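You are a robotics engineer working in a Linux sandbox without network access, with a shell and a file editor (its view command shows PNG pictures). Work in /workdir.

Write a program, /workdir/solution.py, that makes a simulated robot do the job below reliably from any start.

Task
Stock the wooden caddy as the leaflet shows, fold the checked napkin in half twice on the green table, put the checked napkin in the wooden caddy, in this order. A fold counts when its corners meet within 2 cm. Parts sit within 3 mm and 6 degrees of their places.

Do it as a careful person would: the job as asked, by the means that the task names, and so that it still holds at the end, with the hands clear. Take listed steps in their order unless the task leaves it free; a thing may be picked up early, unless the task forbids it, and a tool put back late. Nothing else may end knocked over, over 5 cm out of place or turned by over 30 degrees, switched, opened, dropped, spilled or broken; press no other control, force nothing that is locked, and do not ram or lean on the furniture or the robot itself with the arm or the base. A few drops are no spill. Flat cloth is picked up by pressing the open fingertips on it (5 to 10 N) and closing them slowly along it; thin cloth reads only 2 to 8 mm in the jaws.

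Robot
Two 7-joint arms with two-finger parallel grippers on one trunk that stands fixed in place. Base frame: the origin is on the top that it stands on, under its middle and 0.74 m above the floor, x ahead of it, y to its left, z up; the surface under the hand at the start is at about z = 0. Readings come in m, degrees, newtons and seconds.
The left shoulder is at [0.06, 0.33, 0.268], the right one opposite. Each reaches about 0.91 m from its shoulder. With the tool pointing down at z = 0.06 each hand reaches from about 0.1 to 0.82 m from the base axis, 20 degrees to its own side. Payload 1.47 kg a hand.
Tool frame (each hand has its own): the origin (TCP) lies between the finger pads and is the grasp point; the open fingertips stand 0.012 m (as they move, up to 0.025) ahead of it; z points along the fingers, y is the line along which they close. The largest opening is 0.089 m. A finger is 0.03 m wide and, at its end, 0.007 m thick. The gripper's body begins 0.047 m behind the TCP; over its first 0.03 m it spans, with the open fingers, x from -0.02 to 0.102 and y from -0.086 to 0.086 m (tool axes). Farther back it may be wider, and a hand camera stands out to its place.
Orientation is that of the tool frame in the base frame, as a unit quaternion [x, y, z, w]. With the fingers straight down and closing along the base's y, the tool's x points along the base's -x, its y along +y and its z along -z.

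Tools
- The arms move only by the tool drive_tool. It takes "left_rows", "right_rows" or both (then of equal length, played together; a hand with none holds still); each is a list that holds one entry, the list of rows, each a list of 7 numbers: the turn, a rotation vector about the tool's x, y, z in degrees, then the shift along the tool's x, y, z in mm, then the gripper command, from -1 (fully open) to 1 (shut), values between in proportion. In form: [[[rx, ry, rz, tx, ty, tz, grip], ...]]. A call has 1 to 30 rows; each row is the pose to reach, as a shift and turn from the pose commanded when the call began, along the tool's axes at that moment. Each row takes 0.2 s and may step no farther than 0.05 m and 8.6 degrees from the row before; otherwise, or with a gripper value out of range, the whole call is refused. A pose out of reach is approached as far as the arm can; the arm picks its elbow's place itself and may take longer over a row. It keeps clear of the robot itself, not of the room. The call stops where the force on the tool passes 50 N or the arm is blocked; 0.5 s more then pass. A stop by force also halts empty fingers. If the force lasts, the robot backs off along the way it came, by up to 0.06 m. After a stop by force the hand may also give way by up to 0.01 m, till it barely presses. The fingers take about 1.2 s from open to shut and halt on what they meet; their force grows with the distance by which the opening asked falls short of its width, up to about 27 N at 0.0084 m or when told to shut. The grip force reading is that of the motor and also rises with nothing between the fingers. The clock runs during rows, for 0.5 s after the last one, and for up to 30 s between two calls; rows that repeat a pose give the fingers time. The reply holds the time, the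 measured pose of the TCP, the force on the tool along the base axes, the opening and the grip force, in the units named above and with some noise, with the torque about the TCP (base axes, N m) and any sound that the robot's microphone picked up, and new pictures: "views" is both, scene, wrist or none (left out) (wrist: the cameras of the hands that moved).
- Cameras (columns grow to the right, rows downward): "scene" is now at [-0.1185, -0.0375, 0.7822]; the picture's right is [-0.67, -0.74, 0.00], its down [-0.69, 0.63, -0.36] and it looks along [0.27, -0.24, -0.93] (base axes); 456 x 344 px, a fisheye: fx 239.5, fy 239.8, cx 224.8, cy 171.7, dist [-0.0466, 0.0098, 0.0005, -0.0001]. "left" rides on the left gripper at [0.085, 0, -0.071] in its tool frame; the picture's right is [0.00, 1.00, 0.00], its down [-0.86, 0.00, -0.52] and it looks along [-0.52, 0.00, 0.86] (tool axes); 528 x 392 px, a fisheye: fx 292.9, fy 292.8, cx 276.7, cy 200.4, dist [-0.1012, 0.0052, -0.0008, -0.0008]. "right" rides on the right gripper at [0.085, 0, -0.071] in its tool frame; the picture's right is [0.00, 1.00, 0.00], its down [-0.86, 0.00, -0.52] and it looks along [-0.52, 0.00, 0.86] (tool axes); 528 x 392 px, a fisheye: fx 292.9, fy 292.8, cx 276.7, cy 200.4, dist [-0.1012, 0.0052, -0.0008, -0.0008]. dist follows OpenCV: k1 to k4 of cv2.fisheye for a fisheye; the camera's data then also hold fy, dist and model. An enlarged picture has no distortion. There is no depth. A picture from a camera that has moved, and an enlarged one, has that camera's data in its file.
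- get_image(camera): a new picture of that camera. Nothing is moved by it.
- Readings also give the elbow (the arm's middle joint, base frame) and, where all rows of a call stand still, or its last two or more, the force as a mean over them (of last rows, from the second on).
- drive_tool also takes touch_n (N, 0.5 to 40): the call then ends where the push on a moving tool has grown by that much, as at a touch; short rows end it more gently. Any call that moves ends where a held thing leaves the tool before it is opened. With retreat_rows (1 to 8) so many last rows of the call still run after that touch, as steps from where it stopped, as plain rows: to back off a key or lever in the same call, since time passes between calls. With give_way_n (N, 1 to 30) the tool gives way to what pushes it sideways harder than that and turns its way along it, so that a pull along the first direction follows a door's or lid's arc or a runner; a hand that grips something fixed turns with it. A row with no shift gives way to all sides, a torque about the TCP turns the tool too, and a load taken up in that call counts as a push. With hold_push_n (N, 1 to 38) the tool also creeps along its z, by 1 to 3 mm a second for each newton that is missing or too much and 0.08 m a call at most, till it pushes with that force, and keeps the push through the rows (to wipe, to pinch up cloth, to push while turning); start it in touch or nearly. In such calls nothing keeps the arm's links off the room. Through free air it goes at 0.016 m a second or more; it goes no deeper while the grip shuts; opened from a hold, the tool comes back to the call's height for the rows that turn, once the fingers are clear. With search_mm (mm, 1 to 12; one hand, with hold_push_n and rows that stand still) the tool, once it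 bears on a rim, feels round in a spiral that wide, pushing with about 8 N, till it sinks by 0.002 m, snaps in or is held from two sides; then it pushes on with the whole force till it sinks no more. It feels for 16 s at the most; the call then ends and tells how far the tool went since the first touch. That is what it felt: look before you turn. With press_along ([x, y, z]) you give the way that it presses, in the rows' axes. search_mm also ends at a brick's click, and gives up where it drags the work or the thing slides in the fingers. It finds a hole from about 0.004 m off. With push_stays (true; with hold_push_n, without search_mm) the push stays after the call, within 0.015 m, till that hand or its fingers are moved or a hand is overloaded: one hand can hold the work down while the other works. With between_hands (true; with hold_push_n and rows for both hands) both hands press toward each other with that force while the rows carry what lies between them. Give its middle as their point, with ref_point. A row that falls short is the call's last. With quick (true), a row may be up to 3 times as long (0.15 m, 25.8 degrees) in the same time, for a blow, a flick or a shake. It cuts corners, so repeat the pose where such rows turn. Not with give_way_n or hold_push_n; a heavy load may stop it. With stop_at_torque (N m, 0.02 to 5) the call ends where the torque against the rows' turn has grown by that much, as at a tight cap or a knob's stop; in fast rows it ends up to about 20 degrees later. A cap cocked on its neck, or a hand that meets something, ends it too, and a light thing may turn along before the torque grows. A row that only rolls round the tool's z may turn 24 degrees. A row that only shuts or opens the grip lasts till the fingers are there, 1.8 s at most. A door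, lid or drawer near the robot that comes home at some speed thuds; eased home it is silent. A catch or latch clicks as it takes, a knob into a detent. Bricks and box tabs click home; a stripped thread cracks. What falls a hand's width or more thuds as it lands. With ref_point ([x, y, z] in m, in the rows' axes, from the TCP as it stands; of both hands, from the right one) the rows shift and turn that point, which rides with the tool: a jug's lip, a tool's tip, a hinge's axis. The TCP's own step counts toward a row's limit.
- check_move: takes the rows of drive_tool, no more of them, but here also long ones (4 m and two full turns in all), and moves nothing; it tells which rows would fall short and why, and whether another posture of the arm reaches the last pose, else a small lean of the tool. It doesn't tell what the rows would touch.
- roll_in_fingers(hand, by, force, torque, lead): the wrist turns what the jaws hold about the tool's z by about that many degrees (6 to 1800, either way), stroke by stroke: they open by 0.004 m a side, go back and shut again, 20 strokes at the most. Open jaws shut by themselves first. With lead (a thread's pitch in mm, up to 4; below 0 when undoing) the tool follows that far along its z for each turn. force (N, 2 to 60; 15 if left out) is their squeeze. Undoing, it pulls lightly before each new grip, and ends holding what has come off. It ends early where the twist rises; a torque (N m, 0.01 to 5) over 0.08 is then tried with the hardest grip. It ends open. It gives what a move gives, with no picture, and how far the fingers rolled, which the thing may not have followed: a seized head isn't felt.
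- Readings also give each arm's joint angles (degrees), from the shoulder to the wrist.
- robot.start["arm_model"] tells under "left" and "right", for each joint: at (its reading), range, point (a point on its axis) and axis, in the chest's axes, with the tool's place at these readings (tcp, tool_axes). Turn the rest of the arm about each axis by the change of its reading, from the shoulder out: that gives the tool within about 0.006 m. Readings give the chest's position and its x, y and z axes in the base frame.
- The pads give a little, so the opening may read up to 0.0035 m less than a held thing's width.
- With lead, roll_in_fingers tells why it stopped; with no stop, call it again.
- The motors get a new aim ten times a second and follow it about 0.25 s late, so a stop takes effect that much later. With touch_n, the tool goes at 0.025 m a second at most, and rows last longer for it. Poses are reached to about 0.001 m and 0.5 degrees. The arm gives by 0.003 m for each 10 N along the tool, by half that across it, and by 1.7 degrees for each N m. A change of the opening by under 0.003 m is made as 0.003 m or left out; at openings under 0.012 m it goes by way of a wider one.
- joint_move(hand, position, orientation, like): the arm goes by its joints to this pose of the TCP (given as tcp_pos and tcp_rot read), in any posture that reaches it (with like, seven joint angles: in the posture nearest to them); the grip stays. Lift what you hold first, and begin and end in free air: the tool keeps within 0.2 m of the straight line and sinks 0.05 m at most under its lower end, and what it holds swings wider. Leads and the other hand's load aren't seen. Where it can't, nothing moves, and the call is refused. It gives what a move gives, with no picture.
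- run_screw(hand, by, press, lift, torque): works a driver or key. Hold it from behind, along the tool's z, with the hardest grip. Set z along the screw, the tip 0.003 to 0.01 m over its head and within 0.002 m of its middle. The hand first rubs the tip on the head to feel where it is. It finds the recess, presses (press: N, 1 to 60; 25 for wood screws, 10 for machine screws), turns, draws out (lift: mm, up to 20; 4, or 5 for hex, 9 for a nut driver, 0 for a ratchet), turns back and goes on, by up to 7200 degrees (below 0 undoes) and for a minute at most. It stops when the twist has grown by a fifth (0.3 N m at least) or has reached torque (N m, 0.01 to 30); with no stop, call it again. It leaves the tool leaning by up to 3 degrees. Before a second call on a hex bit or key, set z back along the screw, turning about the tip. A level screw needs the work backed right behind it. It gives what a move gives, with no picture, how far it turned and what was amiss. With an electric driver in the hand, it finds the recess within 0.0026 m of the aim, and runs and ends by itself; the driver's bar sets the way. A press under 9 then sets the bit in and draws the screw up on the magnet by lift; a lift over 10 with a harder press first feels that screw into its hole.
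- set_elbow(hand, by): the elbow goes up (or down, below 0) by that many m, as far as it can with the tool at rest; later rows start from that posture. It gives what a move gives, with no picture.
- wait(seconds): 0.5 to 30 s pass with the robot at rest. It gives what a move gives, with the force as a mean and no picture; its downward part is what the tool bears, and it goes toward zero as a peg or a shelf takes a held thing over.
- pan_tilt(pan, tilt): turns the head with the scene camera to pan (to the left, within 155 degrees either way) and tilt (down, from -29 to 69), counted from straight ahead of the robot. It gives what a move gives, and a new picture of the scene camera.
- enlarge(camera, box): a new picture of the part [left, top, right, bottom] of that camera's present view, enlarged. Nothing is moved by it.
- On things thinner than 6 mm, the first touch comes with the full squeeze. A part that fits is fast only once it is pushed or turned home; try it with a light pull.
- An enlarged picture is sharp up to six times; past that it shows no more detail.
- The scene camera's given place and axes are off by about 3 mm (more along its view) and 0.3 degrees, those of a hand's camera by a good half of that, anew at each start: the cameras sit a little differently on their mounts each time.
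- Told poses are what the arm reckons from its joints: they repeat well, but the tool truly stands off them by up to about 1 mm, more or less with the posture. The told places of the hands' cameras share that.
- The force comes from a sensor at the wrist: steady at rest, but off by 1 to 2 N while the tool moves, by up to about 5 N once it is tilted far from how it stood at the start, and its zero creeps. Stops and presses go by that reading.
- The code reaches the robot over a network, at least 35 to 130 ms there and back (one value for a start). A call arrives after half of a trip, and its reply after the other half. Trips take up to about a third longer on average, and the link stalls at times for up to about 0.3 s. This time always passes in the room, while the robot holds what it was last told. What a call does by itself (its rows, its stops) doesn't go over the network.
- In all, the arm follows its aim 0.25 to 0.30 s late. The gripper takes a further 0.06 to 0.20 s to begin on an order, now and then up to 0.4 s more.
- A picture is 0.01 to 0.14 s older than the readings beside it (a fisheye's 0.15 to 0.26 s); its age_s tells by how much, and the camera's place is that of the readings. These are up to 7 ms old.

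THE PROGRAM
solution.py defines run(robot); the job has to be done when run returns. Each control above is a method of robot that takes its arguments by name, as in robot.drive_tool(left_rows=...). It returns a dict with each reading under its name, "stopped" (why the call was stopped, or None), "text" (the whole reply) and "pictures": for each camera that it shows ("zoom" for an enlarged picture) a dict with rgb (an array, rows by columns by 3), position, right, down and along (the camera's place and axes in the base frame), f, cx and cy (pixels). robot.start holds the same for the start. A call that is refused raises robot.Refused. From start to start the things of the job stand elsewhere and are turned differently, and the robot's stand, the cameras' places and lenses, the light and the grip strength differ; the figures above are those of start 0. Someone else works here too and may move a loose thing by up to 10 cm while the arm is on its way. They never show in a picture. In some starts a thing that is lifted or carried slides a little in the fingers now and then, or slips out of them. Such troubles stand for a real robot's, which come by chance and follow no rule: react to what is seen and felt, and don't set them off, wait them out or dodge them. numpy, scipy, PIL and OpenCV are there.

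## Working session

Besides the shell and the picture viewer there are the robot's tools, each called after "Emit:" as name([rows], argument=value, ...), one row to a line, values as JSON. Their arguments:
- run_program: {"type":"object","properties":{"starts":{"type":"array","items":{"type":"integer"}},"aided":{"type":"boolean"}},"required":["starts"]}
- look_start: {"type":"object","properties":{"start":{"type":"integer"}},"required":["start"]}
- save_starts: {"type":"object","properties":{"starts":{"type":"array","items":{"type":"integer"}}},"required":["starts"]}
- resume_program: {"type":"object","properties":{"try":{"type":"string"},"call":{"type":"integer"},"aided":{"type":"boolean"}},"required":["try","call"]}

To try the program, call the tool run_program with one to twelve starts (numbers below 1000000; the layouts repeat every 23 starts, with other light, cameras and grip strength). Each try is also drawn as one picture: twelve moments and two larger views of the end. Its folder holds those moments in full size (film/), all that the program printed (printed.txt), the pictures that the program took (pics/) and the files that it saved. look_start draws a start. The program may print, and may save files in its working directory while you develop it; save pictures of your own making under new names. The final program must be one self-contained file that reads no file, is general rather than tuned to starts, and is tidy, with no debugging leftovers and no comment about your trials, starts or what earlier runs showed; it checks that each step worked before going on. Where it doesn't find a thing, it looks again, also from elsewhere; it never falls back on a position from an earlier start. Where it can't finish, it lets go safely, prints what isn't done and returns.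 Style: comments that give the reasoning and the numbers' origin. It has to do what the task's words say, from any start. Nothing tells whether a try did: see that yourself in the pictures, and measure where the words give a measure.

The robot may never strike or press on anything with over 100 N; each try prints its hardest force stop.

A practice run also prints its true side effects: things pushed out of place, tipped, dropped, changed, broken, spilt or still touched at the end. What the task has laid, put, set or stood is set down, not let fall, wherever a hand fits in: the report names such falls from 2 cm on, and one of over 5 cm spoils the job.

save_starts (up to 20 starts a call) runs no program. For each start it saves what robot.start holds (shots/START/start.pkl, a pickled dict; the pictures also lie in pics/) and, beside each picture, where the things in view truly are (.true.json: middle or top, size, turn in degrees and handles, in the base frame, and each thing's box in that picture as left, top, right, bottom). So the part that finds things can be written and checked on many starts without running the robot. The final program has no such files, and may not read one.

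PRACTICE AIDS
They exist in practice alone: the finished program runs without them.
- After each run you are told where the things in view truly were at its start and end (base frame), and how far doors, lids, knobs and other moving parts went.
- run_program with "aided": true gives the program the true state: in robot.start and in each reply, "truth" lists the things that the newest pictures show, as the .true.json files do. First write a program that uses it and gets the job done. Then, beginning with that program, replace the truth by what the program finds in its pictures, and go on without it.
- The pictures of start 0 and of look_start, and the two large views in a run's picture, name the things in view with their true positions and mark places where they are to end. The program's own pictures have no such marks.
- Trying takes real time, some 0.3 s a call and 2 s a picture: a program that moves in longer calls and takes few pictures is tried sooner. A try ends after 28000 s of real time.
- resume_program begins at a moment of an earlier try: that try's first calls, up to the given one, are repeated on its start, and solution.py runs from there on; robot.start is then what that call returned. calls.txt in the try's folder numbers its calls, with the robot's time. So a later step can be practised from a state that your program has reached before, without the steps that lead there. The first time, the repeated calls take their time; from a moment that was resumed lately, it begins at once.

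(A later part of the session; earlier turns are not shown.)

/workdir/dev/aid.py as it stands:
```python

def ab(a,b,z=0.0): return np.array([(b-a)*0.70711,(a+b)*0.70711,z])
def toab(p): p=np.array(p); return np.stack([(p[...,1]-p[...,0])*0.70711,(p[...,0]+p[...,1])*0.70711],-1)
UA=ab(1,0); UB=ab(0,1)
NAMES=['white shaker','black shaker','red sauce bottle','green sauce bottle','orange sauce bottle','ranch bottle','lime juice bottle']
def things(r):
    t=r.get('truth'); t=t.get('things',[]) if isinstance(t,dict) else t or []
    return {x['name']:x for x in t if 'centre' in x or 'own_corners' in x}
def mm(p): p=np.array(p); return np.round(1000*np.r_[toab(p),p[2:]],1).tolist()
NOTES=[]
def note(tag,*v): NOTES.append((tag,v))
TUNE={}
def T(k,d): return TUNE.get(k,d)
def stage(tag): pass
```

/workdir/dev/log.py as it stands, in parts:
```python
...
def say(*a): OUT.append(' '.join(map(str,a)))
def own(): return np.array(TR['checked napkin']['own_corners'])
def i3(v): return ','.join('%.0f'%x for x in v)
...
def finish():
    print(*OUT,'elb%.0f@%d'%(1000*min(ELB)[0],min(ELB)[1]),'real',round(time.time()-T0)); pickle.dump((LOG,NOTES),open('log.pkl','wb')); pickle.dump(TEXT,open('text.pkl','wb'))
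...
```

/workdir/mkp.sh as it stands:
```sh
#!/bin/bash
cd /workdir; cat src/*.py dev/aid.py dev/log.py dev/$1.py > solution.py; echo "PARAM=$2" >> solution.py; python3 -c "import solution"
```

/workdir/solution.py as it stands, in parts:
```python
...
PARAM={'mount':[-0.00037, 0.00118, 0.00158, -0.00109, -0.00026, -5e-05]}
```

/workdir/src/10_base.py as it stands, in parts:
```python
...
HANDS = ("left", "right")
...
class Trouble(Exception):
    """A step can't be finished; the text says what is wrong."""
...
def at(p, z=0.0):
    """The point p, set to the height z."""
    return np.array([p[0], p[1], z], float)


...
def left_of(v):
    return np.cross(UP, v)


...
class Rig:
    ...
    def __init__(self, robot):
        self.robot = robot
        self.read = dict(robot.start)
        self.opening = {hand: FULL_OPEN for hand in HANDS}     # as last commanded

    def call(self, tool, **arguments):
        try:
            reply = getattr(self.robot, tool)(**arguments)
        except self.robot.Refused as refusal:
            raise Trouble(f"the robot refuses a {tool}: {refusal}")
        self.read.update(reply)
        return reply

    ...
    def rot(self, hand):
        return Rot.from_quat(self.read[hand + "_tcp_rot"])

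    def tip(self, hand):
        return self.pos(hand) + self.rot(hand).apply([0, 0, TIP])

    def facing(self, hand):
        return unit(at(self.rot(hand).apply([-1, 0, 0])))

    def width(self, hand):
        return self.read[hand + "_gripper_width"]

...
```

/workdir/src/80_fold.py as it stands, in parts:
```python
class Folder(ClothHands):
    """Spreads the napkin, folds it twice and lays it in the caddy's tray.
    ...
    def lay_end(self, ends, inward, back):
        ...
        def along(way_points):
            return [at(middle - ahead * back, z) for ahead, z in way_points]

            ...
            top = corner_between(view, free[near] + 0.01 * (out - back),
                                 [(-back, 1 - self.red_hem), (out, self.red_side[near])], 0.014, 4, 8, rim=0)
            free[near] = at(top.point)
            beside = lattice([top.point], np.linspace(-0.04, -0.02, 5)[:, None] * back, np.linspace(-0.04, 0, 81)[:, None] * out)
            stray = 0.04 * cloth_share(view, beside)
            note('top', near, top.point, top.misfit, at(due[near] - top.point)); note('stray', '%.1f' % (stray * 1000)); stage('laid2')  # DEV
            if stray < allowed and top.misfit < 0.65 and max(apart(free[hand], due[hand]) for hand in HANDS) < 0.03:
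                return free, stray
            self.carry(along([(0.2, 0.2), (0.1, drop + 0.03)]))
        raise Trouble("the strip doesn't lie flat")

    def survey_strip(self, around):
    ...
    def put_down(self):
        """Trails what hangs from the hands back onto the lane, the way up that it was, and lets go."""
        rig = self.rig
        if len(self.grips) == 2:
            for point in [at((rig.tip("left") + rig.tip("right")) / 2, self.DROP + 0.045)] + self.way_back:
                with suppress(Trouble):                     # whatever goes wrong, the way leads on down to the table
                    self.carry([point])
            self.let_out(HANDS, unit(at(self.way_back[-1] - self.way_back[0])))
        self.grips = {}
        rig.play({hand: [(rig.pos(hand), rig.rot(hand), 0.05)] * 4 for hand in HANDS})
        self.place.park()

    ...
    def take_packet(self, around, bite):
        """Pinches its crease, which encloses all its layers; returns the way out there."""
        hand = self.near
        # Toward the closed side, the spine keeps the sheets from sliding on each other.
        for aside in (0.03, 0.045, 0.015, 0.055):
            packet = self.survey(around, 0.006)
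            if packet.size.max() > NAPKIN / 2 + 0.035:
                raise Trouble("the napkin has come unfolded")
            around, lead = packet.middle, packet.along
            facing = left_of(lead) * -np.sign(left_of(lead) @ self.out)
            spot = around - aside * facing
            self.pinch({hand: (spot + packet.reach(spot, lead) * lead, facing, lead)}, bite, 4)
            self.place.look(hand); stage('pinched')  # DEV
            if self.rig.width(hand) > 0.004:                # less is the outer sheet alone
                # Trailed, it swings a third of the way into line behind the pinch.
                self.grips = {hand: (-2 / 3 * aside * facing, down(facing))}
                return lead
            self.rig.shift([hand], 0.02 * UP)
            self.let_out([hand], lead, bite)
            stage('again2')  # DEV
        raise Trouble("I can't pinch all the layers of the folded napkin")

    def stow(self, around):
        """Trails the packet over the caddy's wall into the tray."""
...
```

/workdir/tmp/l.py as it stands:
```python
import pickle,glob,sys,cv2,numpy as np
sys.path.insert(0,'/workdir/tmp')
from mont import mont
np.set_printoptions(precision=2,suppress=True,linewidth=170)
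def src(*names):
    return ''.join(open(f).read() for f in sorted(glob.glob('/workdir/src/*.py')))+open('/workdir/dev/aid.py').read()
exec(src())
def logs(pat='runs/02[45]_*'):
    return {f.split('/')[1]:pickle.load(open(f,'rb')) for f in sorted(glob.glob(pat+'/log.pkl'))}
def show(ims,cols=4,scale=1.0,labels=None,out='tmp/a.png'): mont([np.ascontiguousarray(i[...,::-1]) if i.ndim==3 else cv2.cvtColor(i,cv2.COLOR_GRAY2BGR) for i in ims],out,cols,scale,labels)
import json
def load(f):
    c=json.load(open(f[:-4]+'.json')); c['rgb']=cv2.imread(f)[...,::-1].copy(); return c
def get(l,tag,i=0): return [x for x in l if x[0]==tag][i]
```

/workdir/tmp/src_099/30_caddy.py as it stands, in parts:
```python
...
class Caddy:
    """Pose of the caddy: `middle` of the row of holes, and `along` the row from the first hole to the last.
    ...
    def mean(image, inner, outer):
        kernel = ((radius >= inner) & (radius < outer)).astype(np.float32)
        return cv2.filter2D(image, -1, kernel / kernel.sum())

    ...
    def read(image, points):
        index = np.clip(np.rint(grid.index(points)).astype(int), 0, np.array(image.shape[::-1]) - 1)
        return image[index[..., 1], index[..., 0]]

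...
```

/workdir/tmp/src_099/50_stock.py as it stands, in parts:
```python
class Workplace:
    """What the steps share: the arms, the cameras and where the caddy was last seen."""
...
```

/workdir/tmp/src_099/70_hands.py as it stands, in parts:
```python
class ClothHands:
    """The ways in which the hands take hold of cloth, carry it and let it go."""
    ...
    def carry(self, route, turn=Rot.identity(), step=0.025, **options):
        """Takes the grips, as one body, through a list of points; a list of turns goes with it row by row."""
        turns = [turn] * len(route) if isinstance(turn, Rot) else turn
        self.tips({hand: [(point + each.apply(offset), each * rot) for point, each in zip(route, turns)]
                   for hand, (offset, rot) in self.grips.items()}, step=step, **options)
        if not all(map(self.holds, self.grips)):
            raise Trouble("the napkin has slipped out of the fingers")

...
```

```bash
cd /workdir && cat dev/log.py dev/e24.py dev/e26.py dev/e4.py dev/full.py; cat tmp/x.py tmp/mount.py; ls runs | tail -20
```

```text
import pickle,traceback
import time; T0=time.time(); ELB=[]; LOG=[]; TR={}; RIG=[]; OUT=[]; TEXT=[]
_call=Rig.call
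def call(s,tool,**kw):
    RIG[:]=[s]
    r=_call(s,tool,**kw); TR.update(things(r))
    TEXT.append((tool,{k:v for k,v in kw.items() if 'rows' not in k},[len(v[0]) for k,v in kw.items() if k.endswith('_rows')],r['text'],{h:(mm(s.pos(h)),s.read[h+'_joint angles'],s.width(h)) for h in HANDS}))
    for c,p in (r.get('pictures') or {}).items(): LOG.append((c,p,things(r),{h:(s.pos(h),s.rot(h).as_quat()) for h in HANDS}))
    if 'leant' in r['text']: say(f'LEANT@{len(TEXT)}')
    if 'short by' in r['text']: say(f'short@{len(TEXT)}')
    if tool=='drive_tool' and 'hold_push_n' not in kw and min(np.linalg.norm(s.force(h)) for h in HANDS)>4.5: say(f'TOUCH@{len(TEXT)}')
    ELB.append((toab(r.get('right_elbow',[0,0,0]))[1],len(TEXT)))
    if 'search_mm' in kw: say('search')
    elif r.get('stopped') and 'touch_n' not in kw: say('STOP',r['stopped'][:70])
    return r
Rig.call=call
def say(*a): OUT.append(' '.join(map(str,a)))
def own(): return np.array(TR['checked napkin']['own_corners'])
def i3(v): return ','.join('%.0f'%x for x in v)
def err(p):
    if 'checked napkin' not in TR: return i3(mm(p)[:2])
    return p
def near(p):
    C=own(); k=np.argmin(np.linalg.norm(C-p,axis=1)); return f'{k}:{i3(mm(p-C[k])[:2])}'
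def note(tag,*v):
    NOTES.append((tag,[vars(x) if hasattr(x,'__dict__') else x for x in v],len(LOG)))
    aided='checked napkin' in TR
    if tag=='pinch': say(f'{v[0][0]}w{v[1]*1000:.1f}[{i3(np.array(v[2])[::2]*1000)}:{v[3]*1000:.1f}]')
    elif tag=='width': say(f'D{v[0]*1000:.0f}')
    elif tag=='corner': say(f'c{v[0][0]}({v[2]:.2f} {v[4]:.2f})')
    elif tag=='end': say(f'e{v[0][0]}({near(v[1]) if aided and v[0]=="right" else ""} {v[2]:.2f} {i3(v[3][:2])})')
    elif tag=='free': say(f'f({near(v[1]) if aided else ""} {v[2]:.2f} {i3(v[4][:2])})')
    elif tag=='top': say(f't({near(v[1]) if aided else ""} {v[2]:.2f} g{i3(mm(v[3])[:2])})')
    elif tag=='halves': say('H',i3(np.ravel(v[0])*1000))
    elif tag=='patch': say(f'P({i3(v[0].size*1000)} {v[0].filled:.2f})')
    elif tag=='mid': say('mid',i3(mm(v[1]-own()[2:].mean(0))[:2]) if aided else '')
    elif tag=='wood': say(f'W({i3(v[0].size*1000)})')
    elif tag in ('corners','stands'): pass
    else: say(tag,*v)
def stage(tag):
    if 'checked napkin' not in TR: return
    RIG[0].call('get_image',camera='scene'); C=own(); NOTES.append((tag,C,len(LOG)))
    g=max(np.linalg.norm(C[i]-C[j]) for i in range(4) for j in range(i))
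    if tag=='laid' and C[:,2].max()>0.05 and np.linalg.norm(C[0]-C[3])>0.1: return
    if tag in ('pinched2','hung','laid2','over2'): say(f'\n {tag}',i3(mm(C[3]-C[0])),i3(mm(C[2]-C[1])),'J%.0f'%RIG[0].read['right_joint angles'][6],'|')
    elif tag in ('clasped','lifted'): say(tag[0].upper(),i3([1000*(C[k]-RIG[0].tip('right'))@UA for k in (3,0,2,1)]))
    elif g>0.1: say(f'\n {tag}@{len(TEXT)} {i3(mm(C[3]-C[0])[:2])} {i3(mm(C[2]-C[1])[:2])} |')
    else: say(f'\n {tag}@{len(TEXT)} '+' '.join(i3(mm(C[k]-C[1])[:2]) for k in (2,3,0))+f' M{1000*g:.0f} |')
def finish():
    print(*OUT,'elb%.0f@%d'%(1000*min(ELB)[0],min(ELB)[1]),'real',round(time.time()-T0)); pickle.dump((LOG,NOTES),open('log.pkl','wb')); pickle.dump(TEXT,open('text.pkl','wb'))
def resumed(robot):
    w=Workplace(robot); w.rig.call('wait',seconds=0.5); w.rig.call('get_image',camera='scene'); LOG.clear()
    for h in HANDS: w.rig.opening[h]=0 if w.rig.width(h)<0.011 else w.rig.width(h)
    w.caddy=Caddy(ab(-0.5196,0.038),UA)
    return w,Folder(w)
def jaws(rig,hs=HANDS,r=75):
    for h in hs: rig.call('enlarge',camera=h,box=[277-r,235-r,277+r,235+r])

def run(robot):
    try:
        w,f=resumed(robot) if False else (None,None)
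        w=Workplace(robot); rig=w.rig; say(robot.start['text'][-700:])
        for h in HANDS: rig.opening[h]=0
        w.caddy=Caddy(ab(-0.5196,0.038),UA)
        f=Folder.__new__(Folder); ClothHands.__init__(f,w); f.near,f.far='right','left'; f.out=UB; f.side=UA; f.lead=-UA
        out=rig.facing('right'); back=left_of(out)
        now=at(rig.tip('left')+rig.tip('right'))/2; middle=now+0.1*back; drop=f.DROP
        f.grips={h:(at(rig.tip(h)-now),rig.rot(h)) for h in HANDS}
        f.way_back=[at(middle-a*back,z) for a,z in [(0.38, drop + 0.05), (0.35, drop), (0.25, drop - 0.04), (0.15, 0.16), (0.06, 0.07), (0.02, 0.03)]]
        say(mm(middle),mm(back))
        for h in HANDS: w.look(h)
        try: f.carry([at(now,drop+0.045)]+f.way_back)
        except Trouble as e: say('T',e)
        for h in HANDS: w.look(h)
        rig.call('get_image',camera='scene')
    except Exception: say(traceback.format_exc()[-600:])
    finish()

def run(robot):
    try:
        w=Workplace(robot); rig=w.rig; rig.call('get_image',camera='scene'); rig.call('get_image',camera='right'); LOG.clear(); TUNE.update(PARAM)
        for h in HANDS: rig.opening[h]=rig.width(h)
        w.caddy=Caddy(ab(-0.5196,0.038),UA); w.mount['right']=np.array(PARAM['mount'])
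        f=Folder.__new__(Folder); ClothHands.__init__(f,w); f.near,f.far='right','left'; f.out=UB; f.side=UA; f.lead=-UA
        f.brink=ab(-0.183,0.375); f.red_hem=0; f.red_side={'right':0,'left':1}
        C=own(); first=f.fold_once; n=[0]
        def once():
            n[0]+=1
            if n[0]>1: return first()
            rig.go('right',at(rig.pos('right'),0.22)); m=at(C.mean(0))+0.08*UB; rig.swing('right',at(m,0.2),-UB); rig.go('left',at(m+0.2*UB+0.1*UA,0.2),down(UA)); return m
        f.fold_once=once
        f.stow(f.fold())
    except Trouble as e: say('TROUBLE',e)
    except Exception: say(traceback.format_exc()[-600:])
    finish()
def run(robot):
    try:
        w=Workplace(robot); w.unfold_arms(); w.find_caddy(); s=Stocker(w); s.calibrate()
        v=int(abs(robot.start['left_tcp_pos'][0])*1e4+robot.start['pictures']['scene']['f']*100)%len(PARAM); TUNE.update(PARAM[v]); say(PARAM[v])
        f=Folder(w); f.stow(f.fold())
    except Trouble as e: say('TROUBLE',e)
    except Exception: say(traceback.format_exc()[-600:])
    finish()
_run=run
def run(robot):
    try: _run(robot)
    except Exception: say(traceback.format_exc()[-600:])
    finish()
import pickle,sys,os
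r=sys.argv[1] if sys.argv[1]!='-' else sorted(os.listdir('runs'))[-1]
T=pickle.load(open(f'runs/{r}/text.pkl','rb')); a,b=(int(sys.argv[2]),int(sys.argv[3])) if len(sys.argv)>2 else (0,0)
for i,(tool,kw,n,text,H) in enumerate(T):
    L=[l for l in text.split('\n') if not l.startswith(('left_','right_','chest','head','clock','left joints allow','right joints allow','picture','truth','done','scene','zoom','left:','right:'))]
    if a<=i+1<=b or (a==b==0 and any(k in text for k in('short','blocked','limit','thud','reach'))):
        kw.pop('views',0); print(i+1,tool,str(kw)[:50],n,' '.join(f"{h[0]}{[round(x) for x in p]}w{w*1000:.1f}" for h,(p,j,w) in H.items()),' / '.join(L)[:330] if tool=='drive_tool' else '')
# mount.py run: the right camera's mount as that run measured it
exec(open('tmp/l.py').read())
fs=sorted(glob.glob(f'runs/{sys.argv[1]}/pics/*_right.png')); c=Caddy(ab(-0.5196,0.038),UA); S=[]
for f in fs[:4]:
    v=View(load(f))
    if abs(v.eye[2]-0.291)<0.01 and len(S)<2: S.append((v,measure_holes(v,c)))
print(np.round(fit_mount(S,c),5).tolist())
100_start119
100_start120
100_start121
100_start122
100_start123
100_start124
100_start125
100_start126
100_start127
101_start125
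102_start120
103_start123
104_start109
105_start109
106_start120
107_start120
108_start120
109_start109
110_start109
111_start120
```

```bash
cd /workdir && python3 - <<'E'
import pickle,numpy as np
T=pickle.load(open('runs/111_start120/text.pkl','rb'))
import re
for i,(tool,kw,n,text,H) in enumerate(T[:110]):
    if tool in('drive_tool','joint_move'):
        el=re.findall(r'(left|right)_elbow: (\[.*?\])',text)
        print(i+1,tool[:5],n,'R',[round(x) for x in H['right'][0]],[round(x) for x in H['right'][1]],'L',[round(x) for x in H['left'][1]][:4],dict(el).get('right'),'LEANT' if 'leant' in text else '')
E
python3 -c "
import pickle
d=pickle.load(open('/workdir/shots/0/start.pkl','rb'))
for j in d['arm_model']['right']['joints']: print(j)
" 2>&1 | head -20
```

```text
3 drive [1] R [-88, 199, 219] [97, -7, -25, 126, -4, 61, -152] L [-8, -22, 10, 143] [0.0812, -0.3181, 0.5649] 
4 joint [] R [-173, 266, 200] [78, 2, -21, 120, 0, 59, 12] L [-8, -22, 10, 143] [0.09, -0.2772, 0.5589] 
5 drive [13] R [-174, 267, 200] [78, 2, -21, 120, 0, 59, 12] L [11, -26, -1, 147] [0.09, -0.2772, 0.5589] 
6 drive [3, 3] R [-173, 266, 196] [78, 2, -21, 121, 1, 57, 12] L [9, -12, -4, 136] [0.0901, -0.278, 0.5599] 
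7 joint [] R [-173, 266, 196] [78, 2, -21, 121, 1, 57, 12] L [-6, -22, 10, 143] [0.0901, -0.278, 0.5599] 
8 drive [3] R [-174, 257, 194] [78, 0, -20, 122, 0, 58, 12] L [-6, -22, 10, 143] [0.0881, -0.284, 0.5611] 
10 joint [] R [-87, 200, 200] [93, -5, -22, 127, -2, 58, -153] L [-6, -22, 10, 143] [0.0782, -0.3081, 0.5641] 
11 drive [8, 8] R [-27, 189, 95] [102, 9, -24, 131, 5, 41, -151] L [12, -43, 23, 174] [0.0609, -0.2332, 0.5499] 
14 drive [5, 5] R [-17, 202, 34] [99, 21, -20, 127, 10, 35, -154] L [15, -28, 25, 180] [0.0551, -0.1791, 0.524] 
15 drive [8, 8] R [-16, 203, 24] [98, 22, -19, 127, 10, 33, -154] L [15, -23, 26, 180] [0.0549, -0.1732, 0.5208] 
16 drive [4, 4] R [-16, 203, 24] [98, 22, -19, 127, 10, 33, -153] L [15, -23, 26, 180] [0.054, -0.172, 0.52] 
17 drive [23, 23] R [-29, 206, 26] [100, 23, -21, 126, 4, 36, -149] L [16, -21, 25, 179] [0.0512, -0.1711, 0.5201] 
18 drive [1, 1] R [-35, 203, 29] [95, 20, -18, 130, 11, 32, -157] L [12, -22, 27, 176] [0.0638, -0.1839, 0.5269] 
19 drive [2, 2] R [-35, 203, 50] [95, 17, -18, 130, 9, 36, -156] L [12, -29, 26, 175] [0.0649, -0.198, 0.5351] 
22 drive [7, 7] R [-9, 203, 49] [96, 19, -17, 126, 9, 37, -154] L [15, -37, 24, 180] [0.0611, -0.1869, 0.5288] 
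23 drive [2, 2] R [-11, 203, 110] [96, 11, -17, 125, 5, 45, -150] L [13, -53, 21, 175] [0.0651, -0.2238, 0.5459] 
25 drive [3, 3] R [-21, 197, 95] [95, 11, -17, 128, 5, 42, -151] L [12, -44, 22, 175] [0.0658, -0.2249, 0.5461] 
28 drive [5, 5] R [-9, 209, 34] [97, 22, -18, 125, 8, 35, -152] L [76, -56, -74, 176] [0.0561, -0.174, 0.521] 
29 drive [8, 8] R [-9, 210, 24] [96, 23, -17, 125, 9, 34, -153] L [78, -53, -78, 176] [0.058, -0.167, 0.5171] 
30 drive [4, 4] R [-9, 211, 24] [96, 24, -17, 125, 9, 34, -153] L [79, -52, -78, 175] [0.0581, -0.1662, 0.517] 
31 drive [23, 23] R [-24, 212, 26] [97, 23, -18, 125, 6, 36, -151] L [83, -50, -79, 173] [0.058, -0.1681, 0.518] 
32 drive [1, 1] R [-28, 210, 30] [93, 21, -16, 128, 11, 33, -157] L [85, -51, -77, 171] [0.0671, -0.1791, 0.5249] 
33 drive [2, 2] R [-28, 210, 51] [93, 18, -16, 128, 9, 36, -156] L [82, -55, -70, 171] [0.0679, -0.192, 0.5318] 
36 drive [7, 7] R [-2, 210, 50] [94, 20, -15, 125, 9, 37, -153] L [72, -60, -67, 176] [0.0632, -0.1829, 0.5269] 
37 drive [2, 2] R [-2, 209, 111] [95, 12, -16, 123, 5, 45, -150] L [72, -71, -51, 173] [0.065, -0.2171, 0.544] 
39 drive [3, 3] R [-14, 203, 95] [94, 12, -16, 126, 5, 42, -151] L [74, -65, -57, 172] [0.0659, -0.2179, 0.5439] 
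42 drive [5, 5] R [-7, 204, 34] [94, 21, -15, 126, 6, 34, -150] L [75, -55, -73, 177] [0.0609, -0.177, 0.5229] 
43 drive [8, 8] R [-7, 205, 24] [94, 23, -14, 126, 7, 34, -151] L [78, -51, -76, 176] [0.0632, -0.1702, 0.519] 
44 drive [4, 4] R [-6, 205, 24] [94, 23, -14, 125, 6, 34, -150] L [78, -51, -76, 176] [0.0619, -0.1689, 0.518] 
45 drive [4, 4] R [-6, 205, 24] [94, 23, -14, 125, 6, 34, -150] L [78, -51, -76, 176] [0.0619, -0.1689, 0.518] 
46 drive [23, 23] R [-20, 206, 26] [95, 22, -16, 125, 2, 36, -147] L [82, -49, -77, 174] [0.0601, -0.1699, 0.519] 
47 drive [1, 1] R [-24, 204, 29] [91, 20, -13, 128, 7, 33, -153] L [85, -49, -74, 172] [0.069, -0.181, 0.5261] 
48 drive [2, 2] R [-24, 204, 50] [91, 17, -13, 128, 6, 36, -152] L [81, -53, -67, 172] [0.07, -0.195, 0.533] 
51 drive [9, 9] R [-66, 205, 226] [88, -4, -15, 122, -1, 62, -152] L [89, -60, -42, 150] [0.075, -0.2989, 0.564] 
52 drive [11, 11] R [-24, 204, 352] [90, -2, -12, 98, 0, 83, -148] L [89, -62, -28, 134] [0.071, -0.2879, 0.5622] 
54 drive [25, 25] R [-284, 208, 150] [118, -24, -71, 138, -28, 54, -160] L [148, -26, -104, 120] [0.1522, -0.3979, 0.5431] 
59 drive [11, 11] R [-125, 205, 353] [125, -18, -50, 107, -14, 84, -148] L [96, -44, -39, 122] [0.1259, -0.354, 0.5568] 
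60 drive [10, 10] R [-26, 205, 353] [130, -3, -51, 99, -3, 83, -146] L [88, -61, -28, 133] [0.08, -0.291, 0.5621] 
62 drive [25, 25] R [-285, 206, 150] [122, -30, -74, 137, -35, 58, -155] L [147, -28, -102, 120] [0.175, -0.417, 0.5281] 
67 drive [11, 11] R [-123, 205, 352] [132, -20, -55, 107, -17, 85, -145] L [97, -45, -40, 122] [0.141, -0.356, 0.5529] 
68 drive [10, 10] R [-25, 204, 352] [139, -4, -59, 99, -3, 83, -146] L [89, -62, -28, 133] [0.0838, -0.291, 0.562] 
70 drive [25, 25] R [-285, 207, 151] [122, -30, -74, 137, -35, 57, -155] L [148, -26, -104, 120] [0.1739, -0.4168, 0.5291] 
75 drive [11, 11] R [-125, 205, 353] [133, -21, -55, 107, -17, 86, -144] L [96, -44, -39, 123] [0.144, -0.3571, 0.5521] 
76 drive [10, 10] R [-25, 204, 353] [140, -4, -60, 99, -4, 83, -145] L [88, -61, -27, 133] [0.0859, -0.2931, 0.562] 
78 drive [25, 25] R [-284, 206, 149] [123, -31, -75, 137, -36, 58, -154] L [147, -28, -103, 120] [0.179, -0.42, 0.5261] 
83 drive [11, 11] R [-123, 205, 353] [133, -21, -55, 107, -17, 86, -145] L [98, -45, -40, 122] [0.1431, -0.3561, 0.5529] 
84 drive [9, 9] R [-25, 204, 353] [140, -4, -60, 99, -4, 83, -145] L [89, -62, -28, 133] [0.086, -0.2929, 0.5621] 
86 drive [25, 25] R [-284, 206, 149] [123, -31, -75, 137, -36, 58, -154] L [148, -26, -104, 120] [0.179, -0.4199, 0.525] 
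91 drive [11, 11] R [-124, 206, 352] [134, -21, -56, 107, -18, 86, -144] L [96, -45, -39, 123] [0.1449, -0.356, 0.552] 
92 drive [1, 1] R [-124, 205, 368] [134, -20, -56, 104, -17, 88, -145] L [96, -43, -39, 120] [0.143, -0.354, 0.553] 
93 drive [10, 10] R [-370, 208, 368] [119, -40, -59, 105, -34, 97, -164] L [78, 33, -64, 66] [0.1799, -0.456, 0.5099] 
94 drive [2, 2] R [-360, 208, 323] [117, -42, -60, 114, -35, 90, -161] L [87, 29, -66, 80] [0.1811, -0.4682, 0.5029] 
95 drive [5, 5] R [-265, 207, 283] [123, -38, -60, 122, -32, 82, -151] L [138, 13, -106, 111] [0.1851, -0.4401, 0.515] 
96 drive [6, 6] R [-165, 206, 184] [138, -27, -71, 132, -29, 61, -142] L [156, 32, -125, 141] [0.1809, -0.373, 0.5371] 
97 drive [5, 5] R [-84, 205, 96] [176, -27, -103, 132, -36, 48, -128] L [169, 33, -130, 162] [0.2051, -0.29, 0.5251] 
98 drive [3, 3] R [-67, 205, 78] [175, -60, -93, 127, -67, 70, -108] L [170, 34, -128, 168] [0.3179, -0.2982, 0.4138] 
99 drive [7, 7] R [-66, 205, 78] [175, -67, -90, 127, -71, 76, -106] L [170, 36, -128, 170] [0.3339, -0.3, 0.382] LEANT
100 drive [2, 2] R [-67, 204, 138] [173, -64, -82, 124, -64, 81, -108] L [166, 54, -132, 165] [0.325, -0.3089, 0.4009] LEANT
101 drive [4, 4] R [-66, 204, 138] [174, -64, -82, 124, -64, 81, -108] L [166, 53, -132, 164] [0.3251, -0.3081, 0.4009] LEANT
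102 drive [3, 3] R [-66, 204, 221] [173, -61, -73, 118, -57, 90, -110] L [163, 60, -142, 154] [0.313, -0.31, 0.424] LEANT
103 drive [4] R [-66, 204, 220] [173, -61, -73, 118, -57, 90, -110] L [139, 44, -143, 144] [0.313, -0.3092, 0.4241] 
104 joint [] R [-66, 204, 220] [173, -61, -73, 118, -57, 90, -110] L [6, -34, 0, 146] [0.313, -0.3092, 0.4241] 
105 joint [] R [-552, 42, 340] [-5, -23, 0, 121, 0, 82, 25] L [6, -34, 0, 146] [-0.0051, -0.325, 0.559] 
106 drive [13, 13] R [-173, 265, 194] [26, 2, 32, 121, -1, 58, 13] L [9, -12, -3, 135] [0.098, -0.2811, 0.559] 
107 joint [] R [-174, 266, 194] [26, 2, 32, 120, -1, 58, 13] L [-6, -22, 9, 143] [0.098, -0.2811, 0.559] 
108 drive [3] R [-173, 257, 195] [26, 0, 32, 122, 0, 58, 13] L [-6, -22, 9, 143] [0.0879, -0.2849, 0.5609] 
110 joint [] R [-100, 193, 200] [97, -8, -26, 129, -4, 58, -153] L [-6, -22, 9, 143] [0.0821, -0.3211, 0.5649] 
Traceback (most recent call last):
  File "<string>", line 4, in <module>
    for j in d['arm_model']['right']['joints']: print(j)
             ~~~~~~~~~~~~~~~~~~~~~~~^^^^^^^^^^
KeyError: 'joints'
```

```bash
cd /workdir && python3 - <<'E'
import re
p='src/10_base.py'; s=open(p).read()
s=s.rstrip('\n')+'''

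    def raise_elbows(self):
        """Undoes that drift with the tools at rest, as when they hold cloth."""
        for hand in HANDS:
            self.call("set_elbow", hand=hand, by=0.1)
'''
open(p,'w').write(s)
E
cat > dev/e27.py <<'E'

def run(robot):
    try:
        w=Workplace(robot); rig=w.rig
        for h in HANDS: rig.opening[h]=0
        w.caddy=Caddy(ab(-0.5196,0.038),UA)
        f=Folder.__new__(Folder); ClothHands.__init__(f,w); f.near,f.far='right','left'; f.out=UB; f.side=UA; f.lead=-UA
        out=rig.facing('right'); back=left_of(out)
        now=at(rig.tip('left')+rig.tip('right'))/2; middle=now+0.1*back; drop=f.DROP
        f.grips={h:(at(rig.tip(h)-now),rig.rot(h)) for h in HANDS}
        f.way_back=[at(middle-a*back,z) for a,z in [(0.345, drop + 0.045), (0.335, drop), (0.24, drop - 0.04), (0.14, 0.16), (0.06, 0.07),(0.02, 0.03)]]
        def J(t): say(t,*[i3(rig.read[h+'_joint angles'])+' e'+i3(1000*np.array(rig.read[h+'_elbow']))+' p'+i3(mm(rig.tip(h))) for h in HANDS],'\n')
        J('start')
        for k,p in enumerate([at(now,drop+0.045)]+f.way_back):
            if k in PARAM: rig.raise_elbows(); J(' raised')
            try: f.carry([p])
            except Trouble as e: say('T',e)
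            J(k)
        rig.call('get_image',camera='scene')
    except Exception: say(traceback.format_exc()[-600:])
    finish()
E
./mkp.sh e27 "(0,1,2,3,4,5,6)"
```

```text
(no output)
```

Emit:
resume_program(try="100_start125", call=264, aided=true)

```text
start 125: the program ran to its end; ended at 466 s after 22 calls; force stops 0; side effects: napkin is still touched; picture: runs/112_start125/film.png
truly, at the start (base frame, m): white shaker middle [0.717, -0.297, 0.048], turned 135.0 degrees; black shaker middle [0.674, -0.419, 0.048], turned 135.0 degrees; red sauce bottle middle [0.552, -0.462, 0.055], turned 135.0 degrees; green sauce bottle middle [0.729, -0.364, 0.055], turned 135.0 degrees; orange sauce bottle middle [0.607, -0.407, 0.055], turned 135.0 degrees; ranch bottle middle [0.662, -0.352, 0.055], turned 135.0 degrees; lime juice bottle middle [0.619, -0.474, 0.055], turned 135.0 degrees; checked napkin middle [0.194, 0.027, 0.014], its own corners [[0.247, 0.031, 0.001], [0.231, -0.055, 0.004], [0.12, -0.092, 0.001], [0.168, 0.155, 0.001]], 35% lying open; green table top [0.214, -0.26, 0.0], turned 135.0 degrees; wooden caddy top [0.508, -0.227, 0.006], turned 135.0 degrees; table caddy leaflet middle [0.297, -0.539, 0.133], turned 148.0 degrees; wooden caddy middle [0.486, -0.249, 0.015], turned 135.0 degrees; bottle board middle [0.654, -0.399, 0.004], turned 135.0 degrees
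truly, at the end (base frame, m): white shaker middle [0.479, -0.425, 0.048], turned 134.0 degrees; black shaker middle [0.451, -0.397, 0.048], turned 135.0 degrees; red sauce bottle middle [0.424, -0.369, 0.055], turned 135.0 degrees; green sauce bottle middle [0.395, -0.34, 0.055], turned 135.0 degrees; lime juice bottle middle [0.311, -0.256, 0.055], turned 135.0 degrees; checked napkin middle [0.32, 0.046, 0.008], its own corners [[0.174, 0.084, 0.031], [0.387, -0.123, 0.001], [0.382, -0.126, 0.001], [0.175, 0.085, 0.033]], 44% lying open; green table top [0.214, -0.26, 0.0], turned 135.0 degrees; wooden caddy top [0.508, -0.227, 0.006], turned 135.0 degrees
start -10,-32,34,119,17,88,64 e-49,281,541 p-156,327,329 126,-24,-50,110,-18,86,-145 e145,-378,549 p-145,193,330 
  raised 23,-25,11,120,4,85,77 e-14,350,556 p-156,327,328 91,-15,-23,111,-6,84,-156 e81,-360,563 p-145,193,329 
 0 22,-25,11,117,4,87,77 e-13,350,556 p-156,328,343 91,-15,-23,108,-6,86,-156 e81,-359,564 p-145,193,343 
  raised 22,-25,11,117,4,87,77 e-14,350,556 p-156,327,343 91,-15,-23,108,-6,86,-156 e81,-359,564 p-145,193,343 
 1 30,29,17,55,-8,97,89 e214,223,499 p-401,328,344 99,-29,-53,108,-23,91,-176 e120,-438,539 p-389,194,342 
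  raised 30,29,17,56,-8,96,89 e214,224,500 p-400,328,343 99,-29,-53,108,-23,91,-176 e120,-438,539 p-390,194,342 
 2 27,23,17,72,-7,86,89 e196,242,518 p-391,328,298 105,-36,-56,116,-30,87,-169 e142,-462,522 p-380,194,298 
  raised 27,23,17,72,-7,86,89 e196,242,518 p-391,328,298 97,-30,-52,116,-23,84,-174 e115,-442,538 p-380,194,298 
 3 22,2,17,105,-1,72,84 e111,293,559 p-296,328,258 102,-29,-48,125,-22,76,-162 e122,-432,541 p-285,194,258 
  raised 22,2,17,105,-1,72,84 e111,293,559 p-296,328,258 83,-22,-34,126,-13,73,-170 e81,-403,556 p-285,194,258 
 4 22,-13,15,137,4,55,79 e41,322,565 p-196,328,160 88,-13,-28,136,-7,55,-161 e84,-351,564 p-186,193,160 
  raised 22,-13,15,137,4,55,79 e42,322,565 p-196,328,160 88,-13,-28,136,-7,55,-161 e84,-351,564 p-186,193,160 
 5 22,-18,14,159,7,38,75 e17,334,563 p-116,326,70 92,3,-23,138,2,39,-158 e78,-264,558 p-104,194,70 
  raised 22,-18,14,159,7,38,75 e17,334,563 p-116,326,70 92,3,-23,138,2,39,-158 e78,-264,558 p-104,193,70 
 6 23,-18,13,169,9,29,72 e15,336,562 p-75,326,30 93,12,-19,135,7,34,-157 e71,-219,544 p-64,194,30 
 elb-231@11 real 82
```

```bash
cd /workdir && python3 - <<'E'
p='src/80_fold.py'; s=open(p).read()
s=s.replace('''            self.carry(along([(0.2, 0.2), (0.1, drop + 0.03)]))
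        raise Trouble("the strip''','''            self.carry(along([(0.2, 0.2), (0.1, drop + 0.03)]))
            rig.raise_elbows()
        raise Trouble("the strip''')
s=s.replace('''                    self.carry([point])
            self.let_out''','''                    rig.raise_elbows()
                    self.carry([point])
            self.let_out''')
open(p,'w').write(s)
E
cat runs/111_start120/printed.txt; cat tmp/n.py tmp/st.py; for r in runs/099_*; do echo $r $(grep -o "fold2@.*\|pinched@.*\|tray@[^|]*" $r/printed.txt | cut -c1-110 | tr '\n' ' '); done
```

```text
P(355,167 0.91) el( 0.19 4,-7) er(0:2,-2 0.02 6,7) lw11.7[12,8:1.3] rw2.1[-26,9:2.5] over 1.00 
 pinched2 -36,-5,24 -5,-2,0 J-156 | 
 again@24 -9,-4 -5,-2 | el( 0.22 6,-15) er(0:4,-0 0.20 7,7) lw11.7[31,7:0.8] rw2.3[-8,-6:1.7] over 0.00 
 pinched2 -0,6,12 -5,-2,0 J-156 | 
 again@38 -7,1 -5,-2 | el( 0.39 2,-23) er(0:2,0 0.23 3,-6) lw3.6[8,28,-4:0.9] rw2.9[-17,6,5:2.2] over 0.00 
 pinched2 0,0,6 -4,-3,0 J-152 | 
 hung -1,1,6 4,-13,5 J-148 | el( 0.22 2,-5) er(2:-7,-4 0.23 -22,-22) t(2:-24,24 0.34 g38,-5) stray 19.1 
 laid2 0,0,6 -12,-26,3 J-160 | 
 hung 0,0,6 8,-13,5 J-146 | el( 0.19 3,-9) er(1:2,-2 0.27 1,5) t(1:-2,-0 0.34 g3,-6) stray 20.1 
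 laid2 0,0,6 -12,-23,3 J-155 | 
 hung 1,1,5 8,-12,5 J-146 | el( 0.15 -2,1) er(2:-4,-2 0.19 -22,-21) t(2:-20,26 0.37 g38,-7) stray 17.9 
 laid2 0,0,6 -17,-31,3 J-155 | 
 hung 1,1,5 8,-12,5 J-145 | el( 0.15 -1,1) er(2:-4,-2 0.18 -19,-20) t(2:-21,26 0.37 g37,-8) stray 18.8 
 laid2 0,0,6 -16,-31,3 J-154 | 
 hung 0,0,5 6,-13,5 J-145 | el( 0.16 2,-1) er(2:-4,-2 0.20 -18,-22) t(2:-22,25 0.37 g35,-6) stray 19.0 
 laid2 1,1,5 -16,-30,2 J-154 | AFRESH the strip doesn't lie flat short@98 LEANT@99 short@99 LEANT@100 LEANT@101 LEANT@102 P(351,169 0.91) el( 0.28 3,-16) er(0:2,-4 0.24 2,8) lw11.2[11,3:1.4] rw2.9[-9,0:1.7] over 0.00 
 pinched2 0,-3,-10 2,-19,0 J-157 | 
 hung 1,-3,-10 4,-11,-1 J-150 | el( 0.23 2,-16) er(2:-1,-1 0.26 -11,-18) t(1:-2,0 0.35 g8,1) stray 12.7 
 laid2 0,-3,-10 -4,-16,1 J-161 | 
 hung 1,-2,-10 3,-7,-1 J-145 | el( 0.24 4,-12) er(1:3,-3 0.21 -2,-5) t(1:-2,-1 0.35 g6,3) stray 8.1 
 laid2 1,-3,-10 -1,-10,-1 J-156 | 
 hung 1,-2,-10 1,-4,-1 J-144 | el( 0.25 3,-11) er(1:3,-2 0.19 -1,-4) t(1:-1,0 0.34 g5,2) stray 8.2 
 laid2 1,-4,-10 -2,-9,-1 J-155 | 
 fold2@149 -3,-8 -13,-3 -6,4 M20 | W(290,314) tray [-0.7, -1.5, 0.0] 0.0 P(176,174 0.90) rw3.1[5:2.5] 
 pinched@162 -3,-8 -13,-4 -4,-1 M14 | 
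 again2@166 -2,-8 -15,-5 -4,-2 M16 | P(169,173 0.89) rw3.1[-3:2.5] 
 pinched@174 -3,-10 -16,-6 -4,-4 M17 | 
 again2@178 -4,-9 -16,-4 -5,-2 M16 | P(168,173 0.88) rw12.0[-7:2.5] 
 pinched@186 -5,-9 -18,-5 -4,-4 M18 | 
 tray@191 7,-10 -46,-29 -9,-4 M56 | W(290,314) tray [-0.7, -0.1, 0.0] 0.0 room [28.9, 6.0, 6.0] [5. 7.] [0.187 0.177] elb-233@105 real 821
# n.py runs(comma, glob) tags(comma) cols scale [crop]: hand pictures tied to notes with these tags
exec(open('tmp/l.py').read())
ims=[];lab=[]
for pat in sys.argv[1].split(','):
  for d in sorted(glob.glob(f'runs/{pat}*')):
    LOG,N=pickle.load(open(d+'/log.pkl','rb'))
    seen=set()
    for t,v,k in N:
        if t in sys.argv[2].split(','):
            i=k-1
            while i>=0 and (LOG[i][0]=='scene' or (isinstance(v,list) and len(v) and isinstance(v[0],str) and v[0] in('left','right') and LOG[i][0]!=v[0])): i-=1
            if i in seen: continue
            seen.add(i); im=np.clip(LOG[i][1]['rgb']*1.3,0,255).astype(np.uint8)
            if len(sys.argv)>5: x0,y0,x1,y1=map(int,sys.argv[5].split(',')); im=im[y0:y1,x0:x1]
            ims.append(im); lab.append(f'{d[-2:]} {i} {LOG[i][0][0]} {t}')
show(ims,int(sys.argv[3]),float(sys.argv[4]),lab)
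import glob,re,sys,pickle
for f in sorted(glob.glob('runs/*/printed.txt')):
    n=int(f.split('/')[1][:3])
    if not int(sys.argv[1])<=n<=int(sys.argv[2]): continue
    s=open(f).read()
    if 'fold1@' not in s: continue
    s=s[s.index('fold1@'):]
    tok=re.findall(r'fold1@\d+ \S+ \S+|lw[\d.]+|rw[\d.]+|over [\d.]+|pinched2 \S+ \S+|stray [\d.]+|AFRESH \S+ \S+ \S+|fold2@\d+|M\d+',s)
    print(f.split('/')[1][:3]+'_'+f.split('start')[1].split('/')[0],' '.join(re.sub(r'fold1@\d+','F1',re.sub(r'fold2@\d+','F2',t)).replace('stray ','s').replace('over ','o').replace('pinched2 ','p') for t in tok)[:330])
runs/099_start104 fold2@352 -6,-9 -4,-8 -5,-9 M11 | W(292,319) tray [-0.1, -1.4, 0.0] -0.2 P(173,178 0.91) rw5.9[12:2.5] pinched@365 -6,-11 -4,-3 -2,-8 M13 | tray@370 -1,-9 -4,-4 -2,-6 M9
runs/099_start105 fold2@247 -7,-10 -1,-8 -1,-8 M12 | W(288,313) tray [0.0, -1.5, 0.0] -0.0 P(171,176 0.89) rw4.9[7:2.5] pinched@260 -8,-9 -1,-6 -2,-8 M12 | tray@265 1,-6 -4,-6 -3,-7 M8
runs/099_start106 fold2@248 -2,-8 -6,-12 -4,-8 M14 | W(288,311) tray [-1.4, -3.0, 0.0] -0.2 P(170,174 0.91) rw4.4[15,15,-1:1.6] pinched@263 -3,-7 -6,-11 -5,-8 M12 | tray@268 -1,-6 -6,-11 -4,-8 M13
runs/099_start107 fold2@251 -5,-9 -1,-7 -2,-8 M10 | W(291,313) tray [0.0, -0.1, 0.0] -0.1 P(170,177 0.90) rw4.5[3:2.5] pinched@264 -6,-8 -2,-6 -3,-7 M10 | tray@269 0,-6 -4,-6 -3,-6 M7
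runs/099_start108 fold2@262 -6,-8 -4,-10 -4,-7 M11 | W(287,310) tray [0.7, -4.4, 0.0] 0.2 P(169,174 0.91) rw6.0[10:2.5] pinched@275 -6,-8 -3,-7 -4,-6 M10 | tray@280 1,-8 -3,-7 -4,-6 M8
runs/099_start109 fold2@314 -9,-13 4,-1 3,-4 M18 | W(290,314) tray [0.7, -1.5, 0.0] 0.1 P(171,178 0.92) rw4.9[2:2.5] pinched@327 -8,-13 3,3 2,-2 M19 | tray@332 4,-8 -4,2 -3,-3 M13
runs/099_start110 fold2@260 -4,-8 -3,-6 -3,-6 M9 | W(290,313) tray [0.7, -1.5, 0.0] 0.4 P(171,175 0.91) rw10.1[7:2.5] pinched@273 -4,-8 -3,-6 -3,-6 M9 | tray@278 0,-7 -3,-7 -4,-6 M8
runs/099_start111 fold2@259 -4,-8 -7,-11 -4,-7 M13 | W(288,313) tray [1.4, -1.5, 0.0] 0.5 P(172,175 0.90) rw4.8[7:2.5] pinched@272 -4,-7 -6,-9 -4,-6 M11 | tray@277 -1,-6 -4,-8 -3,-6 M9
runs/099_start112 fold2@286 -8,-11 -6,-3 -3,-4 M13 | W(290,313) tray [0.7, -1.5, 0.0] 0.1 P(171,178 0.89) rw6.1[18,5:2.0] pinched@300 -8,-11 -6,-1 -3,-4 M13 | tray@305 -1,-8 -5,-2 -4,-4 M8
runs/099_start113 fold2@259 -6,-10 -1,-11 -2,-6 M11 | W(290,314) tray [2.6, -0.6, 0.0] 0.4 P(169,176 0.91) rw4.7[-0:2.5] pinched@272 -6,-9 -1,-7 -1,-6 M11 | tray@277 -1,-6 -2,-8 -2,-5 M8
runs/099_start114 fold2@245 -4,-7 -5,-6 -3,-1 M9 | W(288,313) tray [0.0, -1.5, 0.0] 0.2 P(170,173 0.91) rw5.2[6:2.5] pinched@258 -4,-7 -4,-5 -2,-1 M8 | tray@263 1,-5 -5,-4 -4,-1 M6
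runs/099_start115 fold2@249 -4,-7 -1,-6 1,-4 M8 | W(288,311) tray [1.4, -1.5, 0.0] 0.3 P(171,175 0.93) rw4.8[-0:2.5] pinched@262 -5,-6 -1,-2 -1,-2 M8 | tray@267 -1,-5 -3,-1 -3,-1 M5
```

```bash
cd /workdir && wc -l runs/111_start120/calls.txt; sed -n '1,3p;145,195p' runs/111_start120/calls.txt | cut -c1-110; python3 tmp/n.py 111 pinched,again2,tray,patch 4 0.7
```

```text
400 runs/111_start120/calls.txt
1 1.5 s drive_tool
2 5.0 s joint_move
3 8.5 s joint_move
145 204.9 s joint_move
146 206.0 s pan_tilt
147 207.0 s wait
148 207.1 s get_image
149 208.0 s drive_tool
150 208.8 s joint_move
151 209.5 s joint_move
152 210.6 s pan_tilt
153 211.6 s wait
154 211.7 s get_image
155 211.8 s enlarge
156 215.0 s joint_move
157 216.6 s drive_tool
158 216.6 s get_image
159 218.4 s drive_tool
160 220.5 s drive_tool
161 222.3 s drive_tool
162 223.2 s drive_tool
163 224.9 s drive_tool
164 225.0 s get_image
165 227.1 s joint_move
166 228.7 s drive_tool
167 228.8 s get_image
168 230.0 s drive_tool
169 230.1 s get_image
170 231.7 s drive_tool
171 233.9 s drive_tool
172 241.5 s drive_tool
173 242.2 s drive_tool
174 243.2 s drive_tool
175 244.6 s drive_tool
176 246.6 s drive_tool
177 247.5 s drive_tool
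178 248.5 s drive_tool
179 249.8 s drive_tool
180 249.9 s get_image
181 251.6 s drive_tool
182 253.7 s drive_tool
183 261.3 s drive_tool
184 262.2 s drive_tool
185 263.2 s drive_tool
186 263.2 s get_image
187 267.4 s drive_tool
188 268.2 s drive_tool
189 269.0 s drive_tool
190 269.7 s drive_tool
191 270.5 s drive_tool
192 271.2 s drive_tool
193 272.0 s drive_tool
194 272.8 s drive_tool
195 279.4 s drive_tool
```

View /workdir/tmp/a.png

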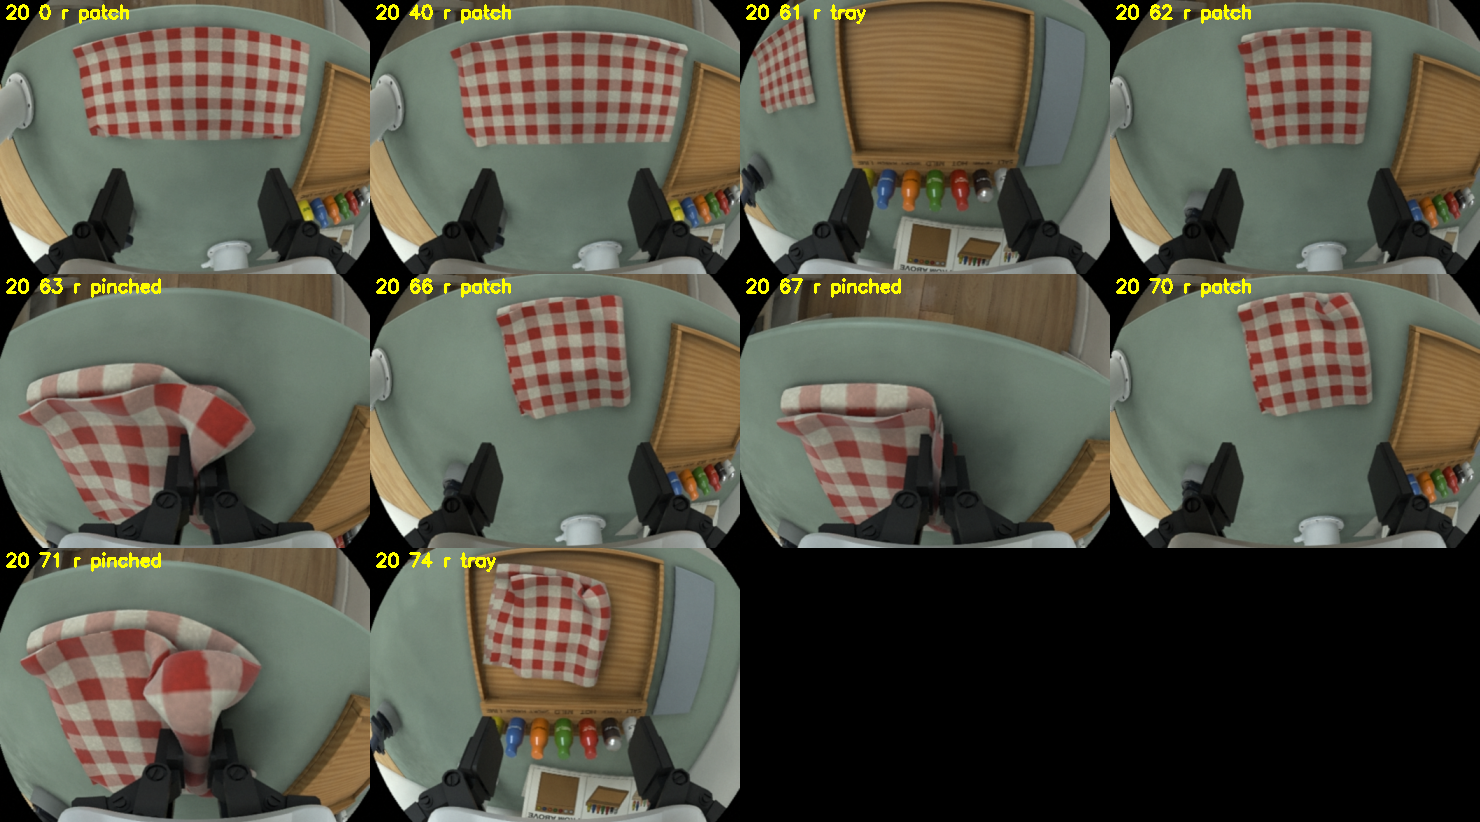

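```bash
cd /workdir && sed -n '352,366p' runs/111_start120/calls.txt; python3 tmp/mount.py 100_start120; python3 - <<'E'
p='/workdir/src/80_fold.py'; s=open(p).read()
s=s.replace('''        for aside in (0.03, 0.045, 0.015, 0.055):
''','''        for aside in TUNE.get('asides',(0.03, 0.045, 0.015, 0.055)):
''').replace("if self.rig.width(hand) > 0.004:  ","if self.rig.width(hand) > TUNE.get('wmin',0.004):  ").replace("facing, lead)}, bite, 4)","facing, lead)}, bite, 4, TUNE.get('push',8))")
open(p,'w').write(s)
E
grep -n "TUNE" src/*.py dev/aid.py | cut -c1-150
cat > dev/e28.py <<'E'

def run(robot):
    try:
        w=Workplace(robot); rig=w.rig; rig.call('get_image',camera='scene'); rig.call('get_image',camera='right'); LOG.clear(); TUNE.update(PARAM)
        for h in HANDS: rig.opening[h]=rig.width(h)
        w.caddy=Caddy(ab(-0.5196,0.038),UA); w.mount['right']=np.array(PARAM['mount'])
        f=Folder.__new__(Folder); ClothHands.__init__(f,w); f.near,f.far='right','left'; f.out=UB; f.side=UA; f.lead=-UA
        f.stow(at(own().mean(0))-0.08*UA+0.08*UB)
    except Trouble as e: say('TROUBLE',e)
    except Exception: say(traceback.format_exc()[-600:])
    finish()
E
./mkp.sh e28 "{'mount': $(python3 tmp/mount.py 100_start120),'asides':[0.03],'wmin':0.002}"
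```

```text
352 526.7 s get_image
353 529.5 s drive_tool
354 531.4 s drive_tool
355 532.4 s drive_tool
356 532.4 s get_image
357 534.8 s drive_tool
358 535.9 s drive_tool
359 539.6 s joint_move
360 542.1 s drive_tool
361 542.2 s get_image
362 544.8 s drive_tool
363 544.9 s get_image
364 547.1 s drive_tool
365 549.3 s drive_tool
366 557.6 s drive_tool
[-0.00037, 0.00118, 0.00158, -0.00109, -0.00026, -5e-05]
src/80_fold.py:217:            if TUNE.get('force', 0): flat = False; TUNE['force'] -= 1  # DEV
src/80_fold.py:420:        for aside in TUNE.get('asides',(0.03, 0.045, 0.015, 0.055)):
src/80_fold.py:427:            self.pinch({hand: (spot + packet.reach(spot, lead) * lead, facing, lead)}, bite, 4, TUNE.get('push',8))
src/80_fold.py:429:            if self.rig.width(hand) > TUNE.get('wmin',0.004):                # less is the outer sheet alone
dev/aid.py:12:TUNE={}
dev/aid.py:13:def T(k,d): return TUNE.get(k,d)
```

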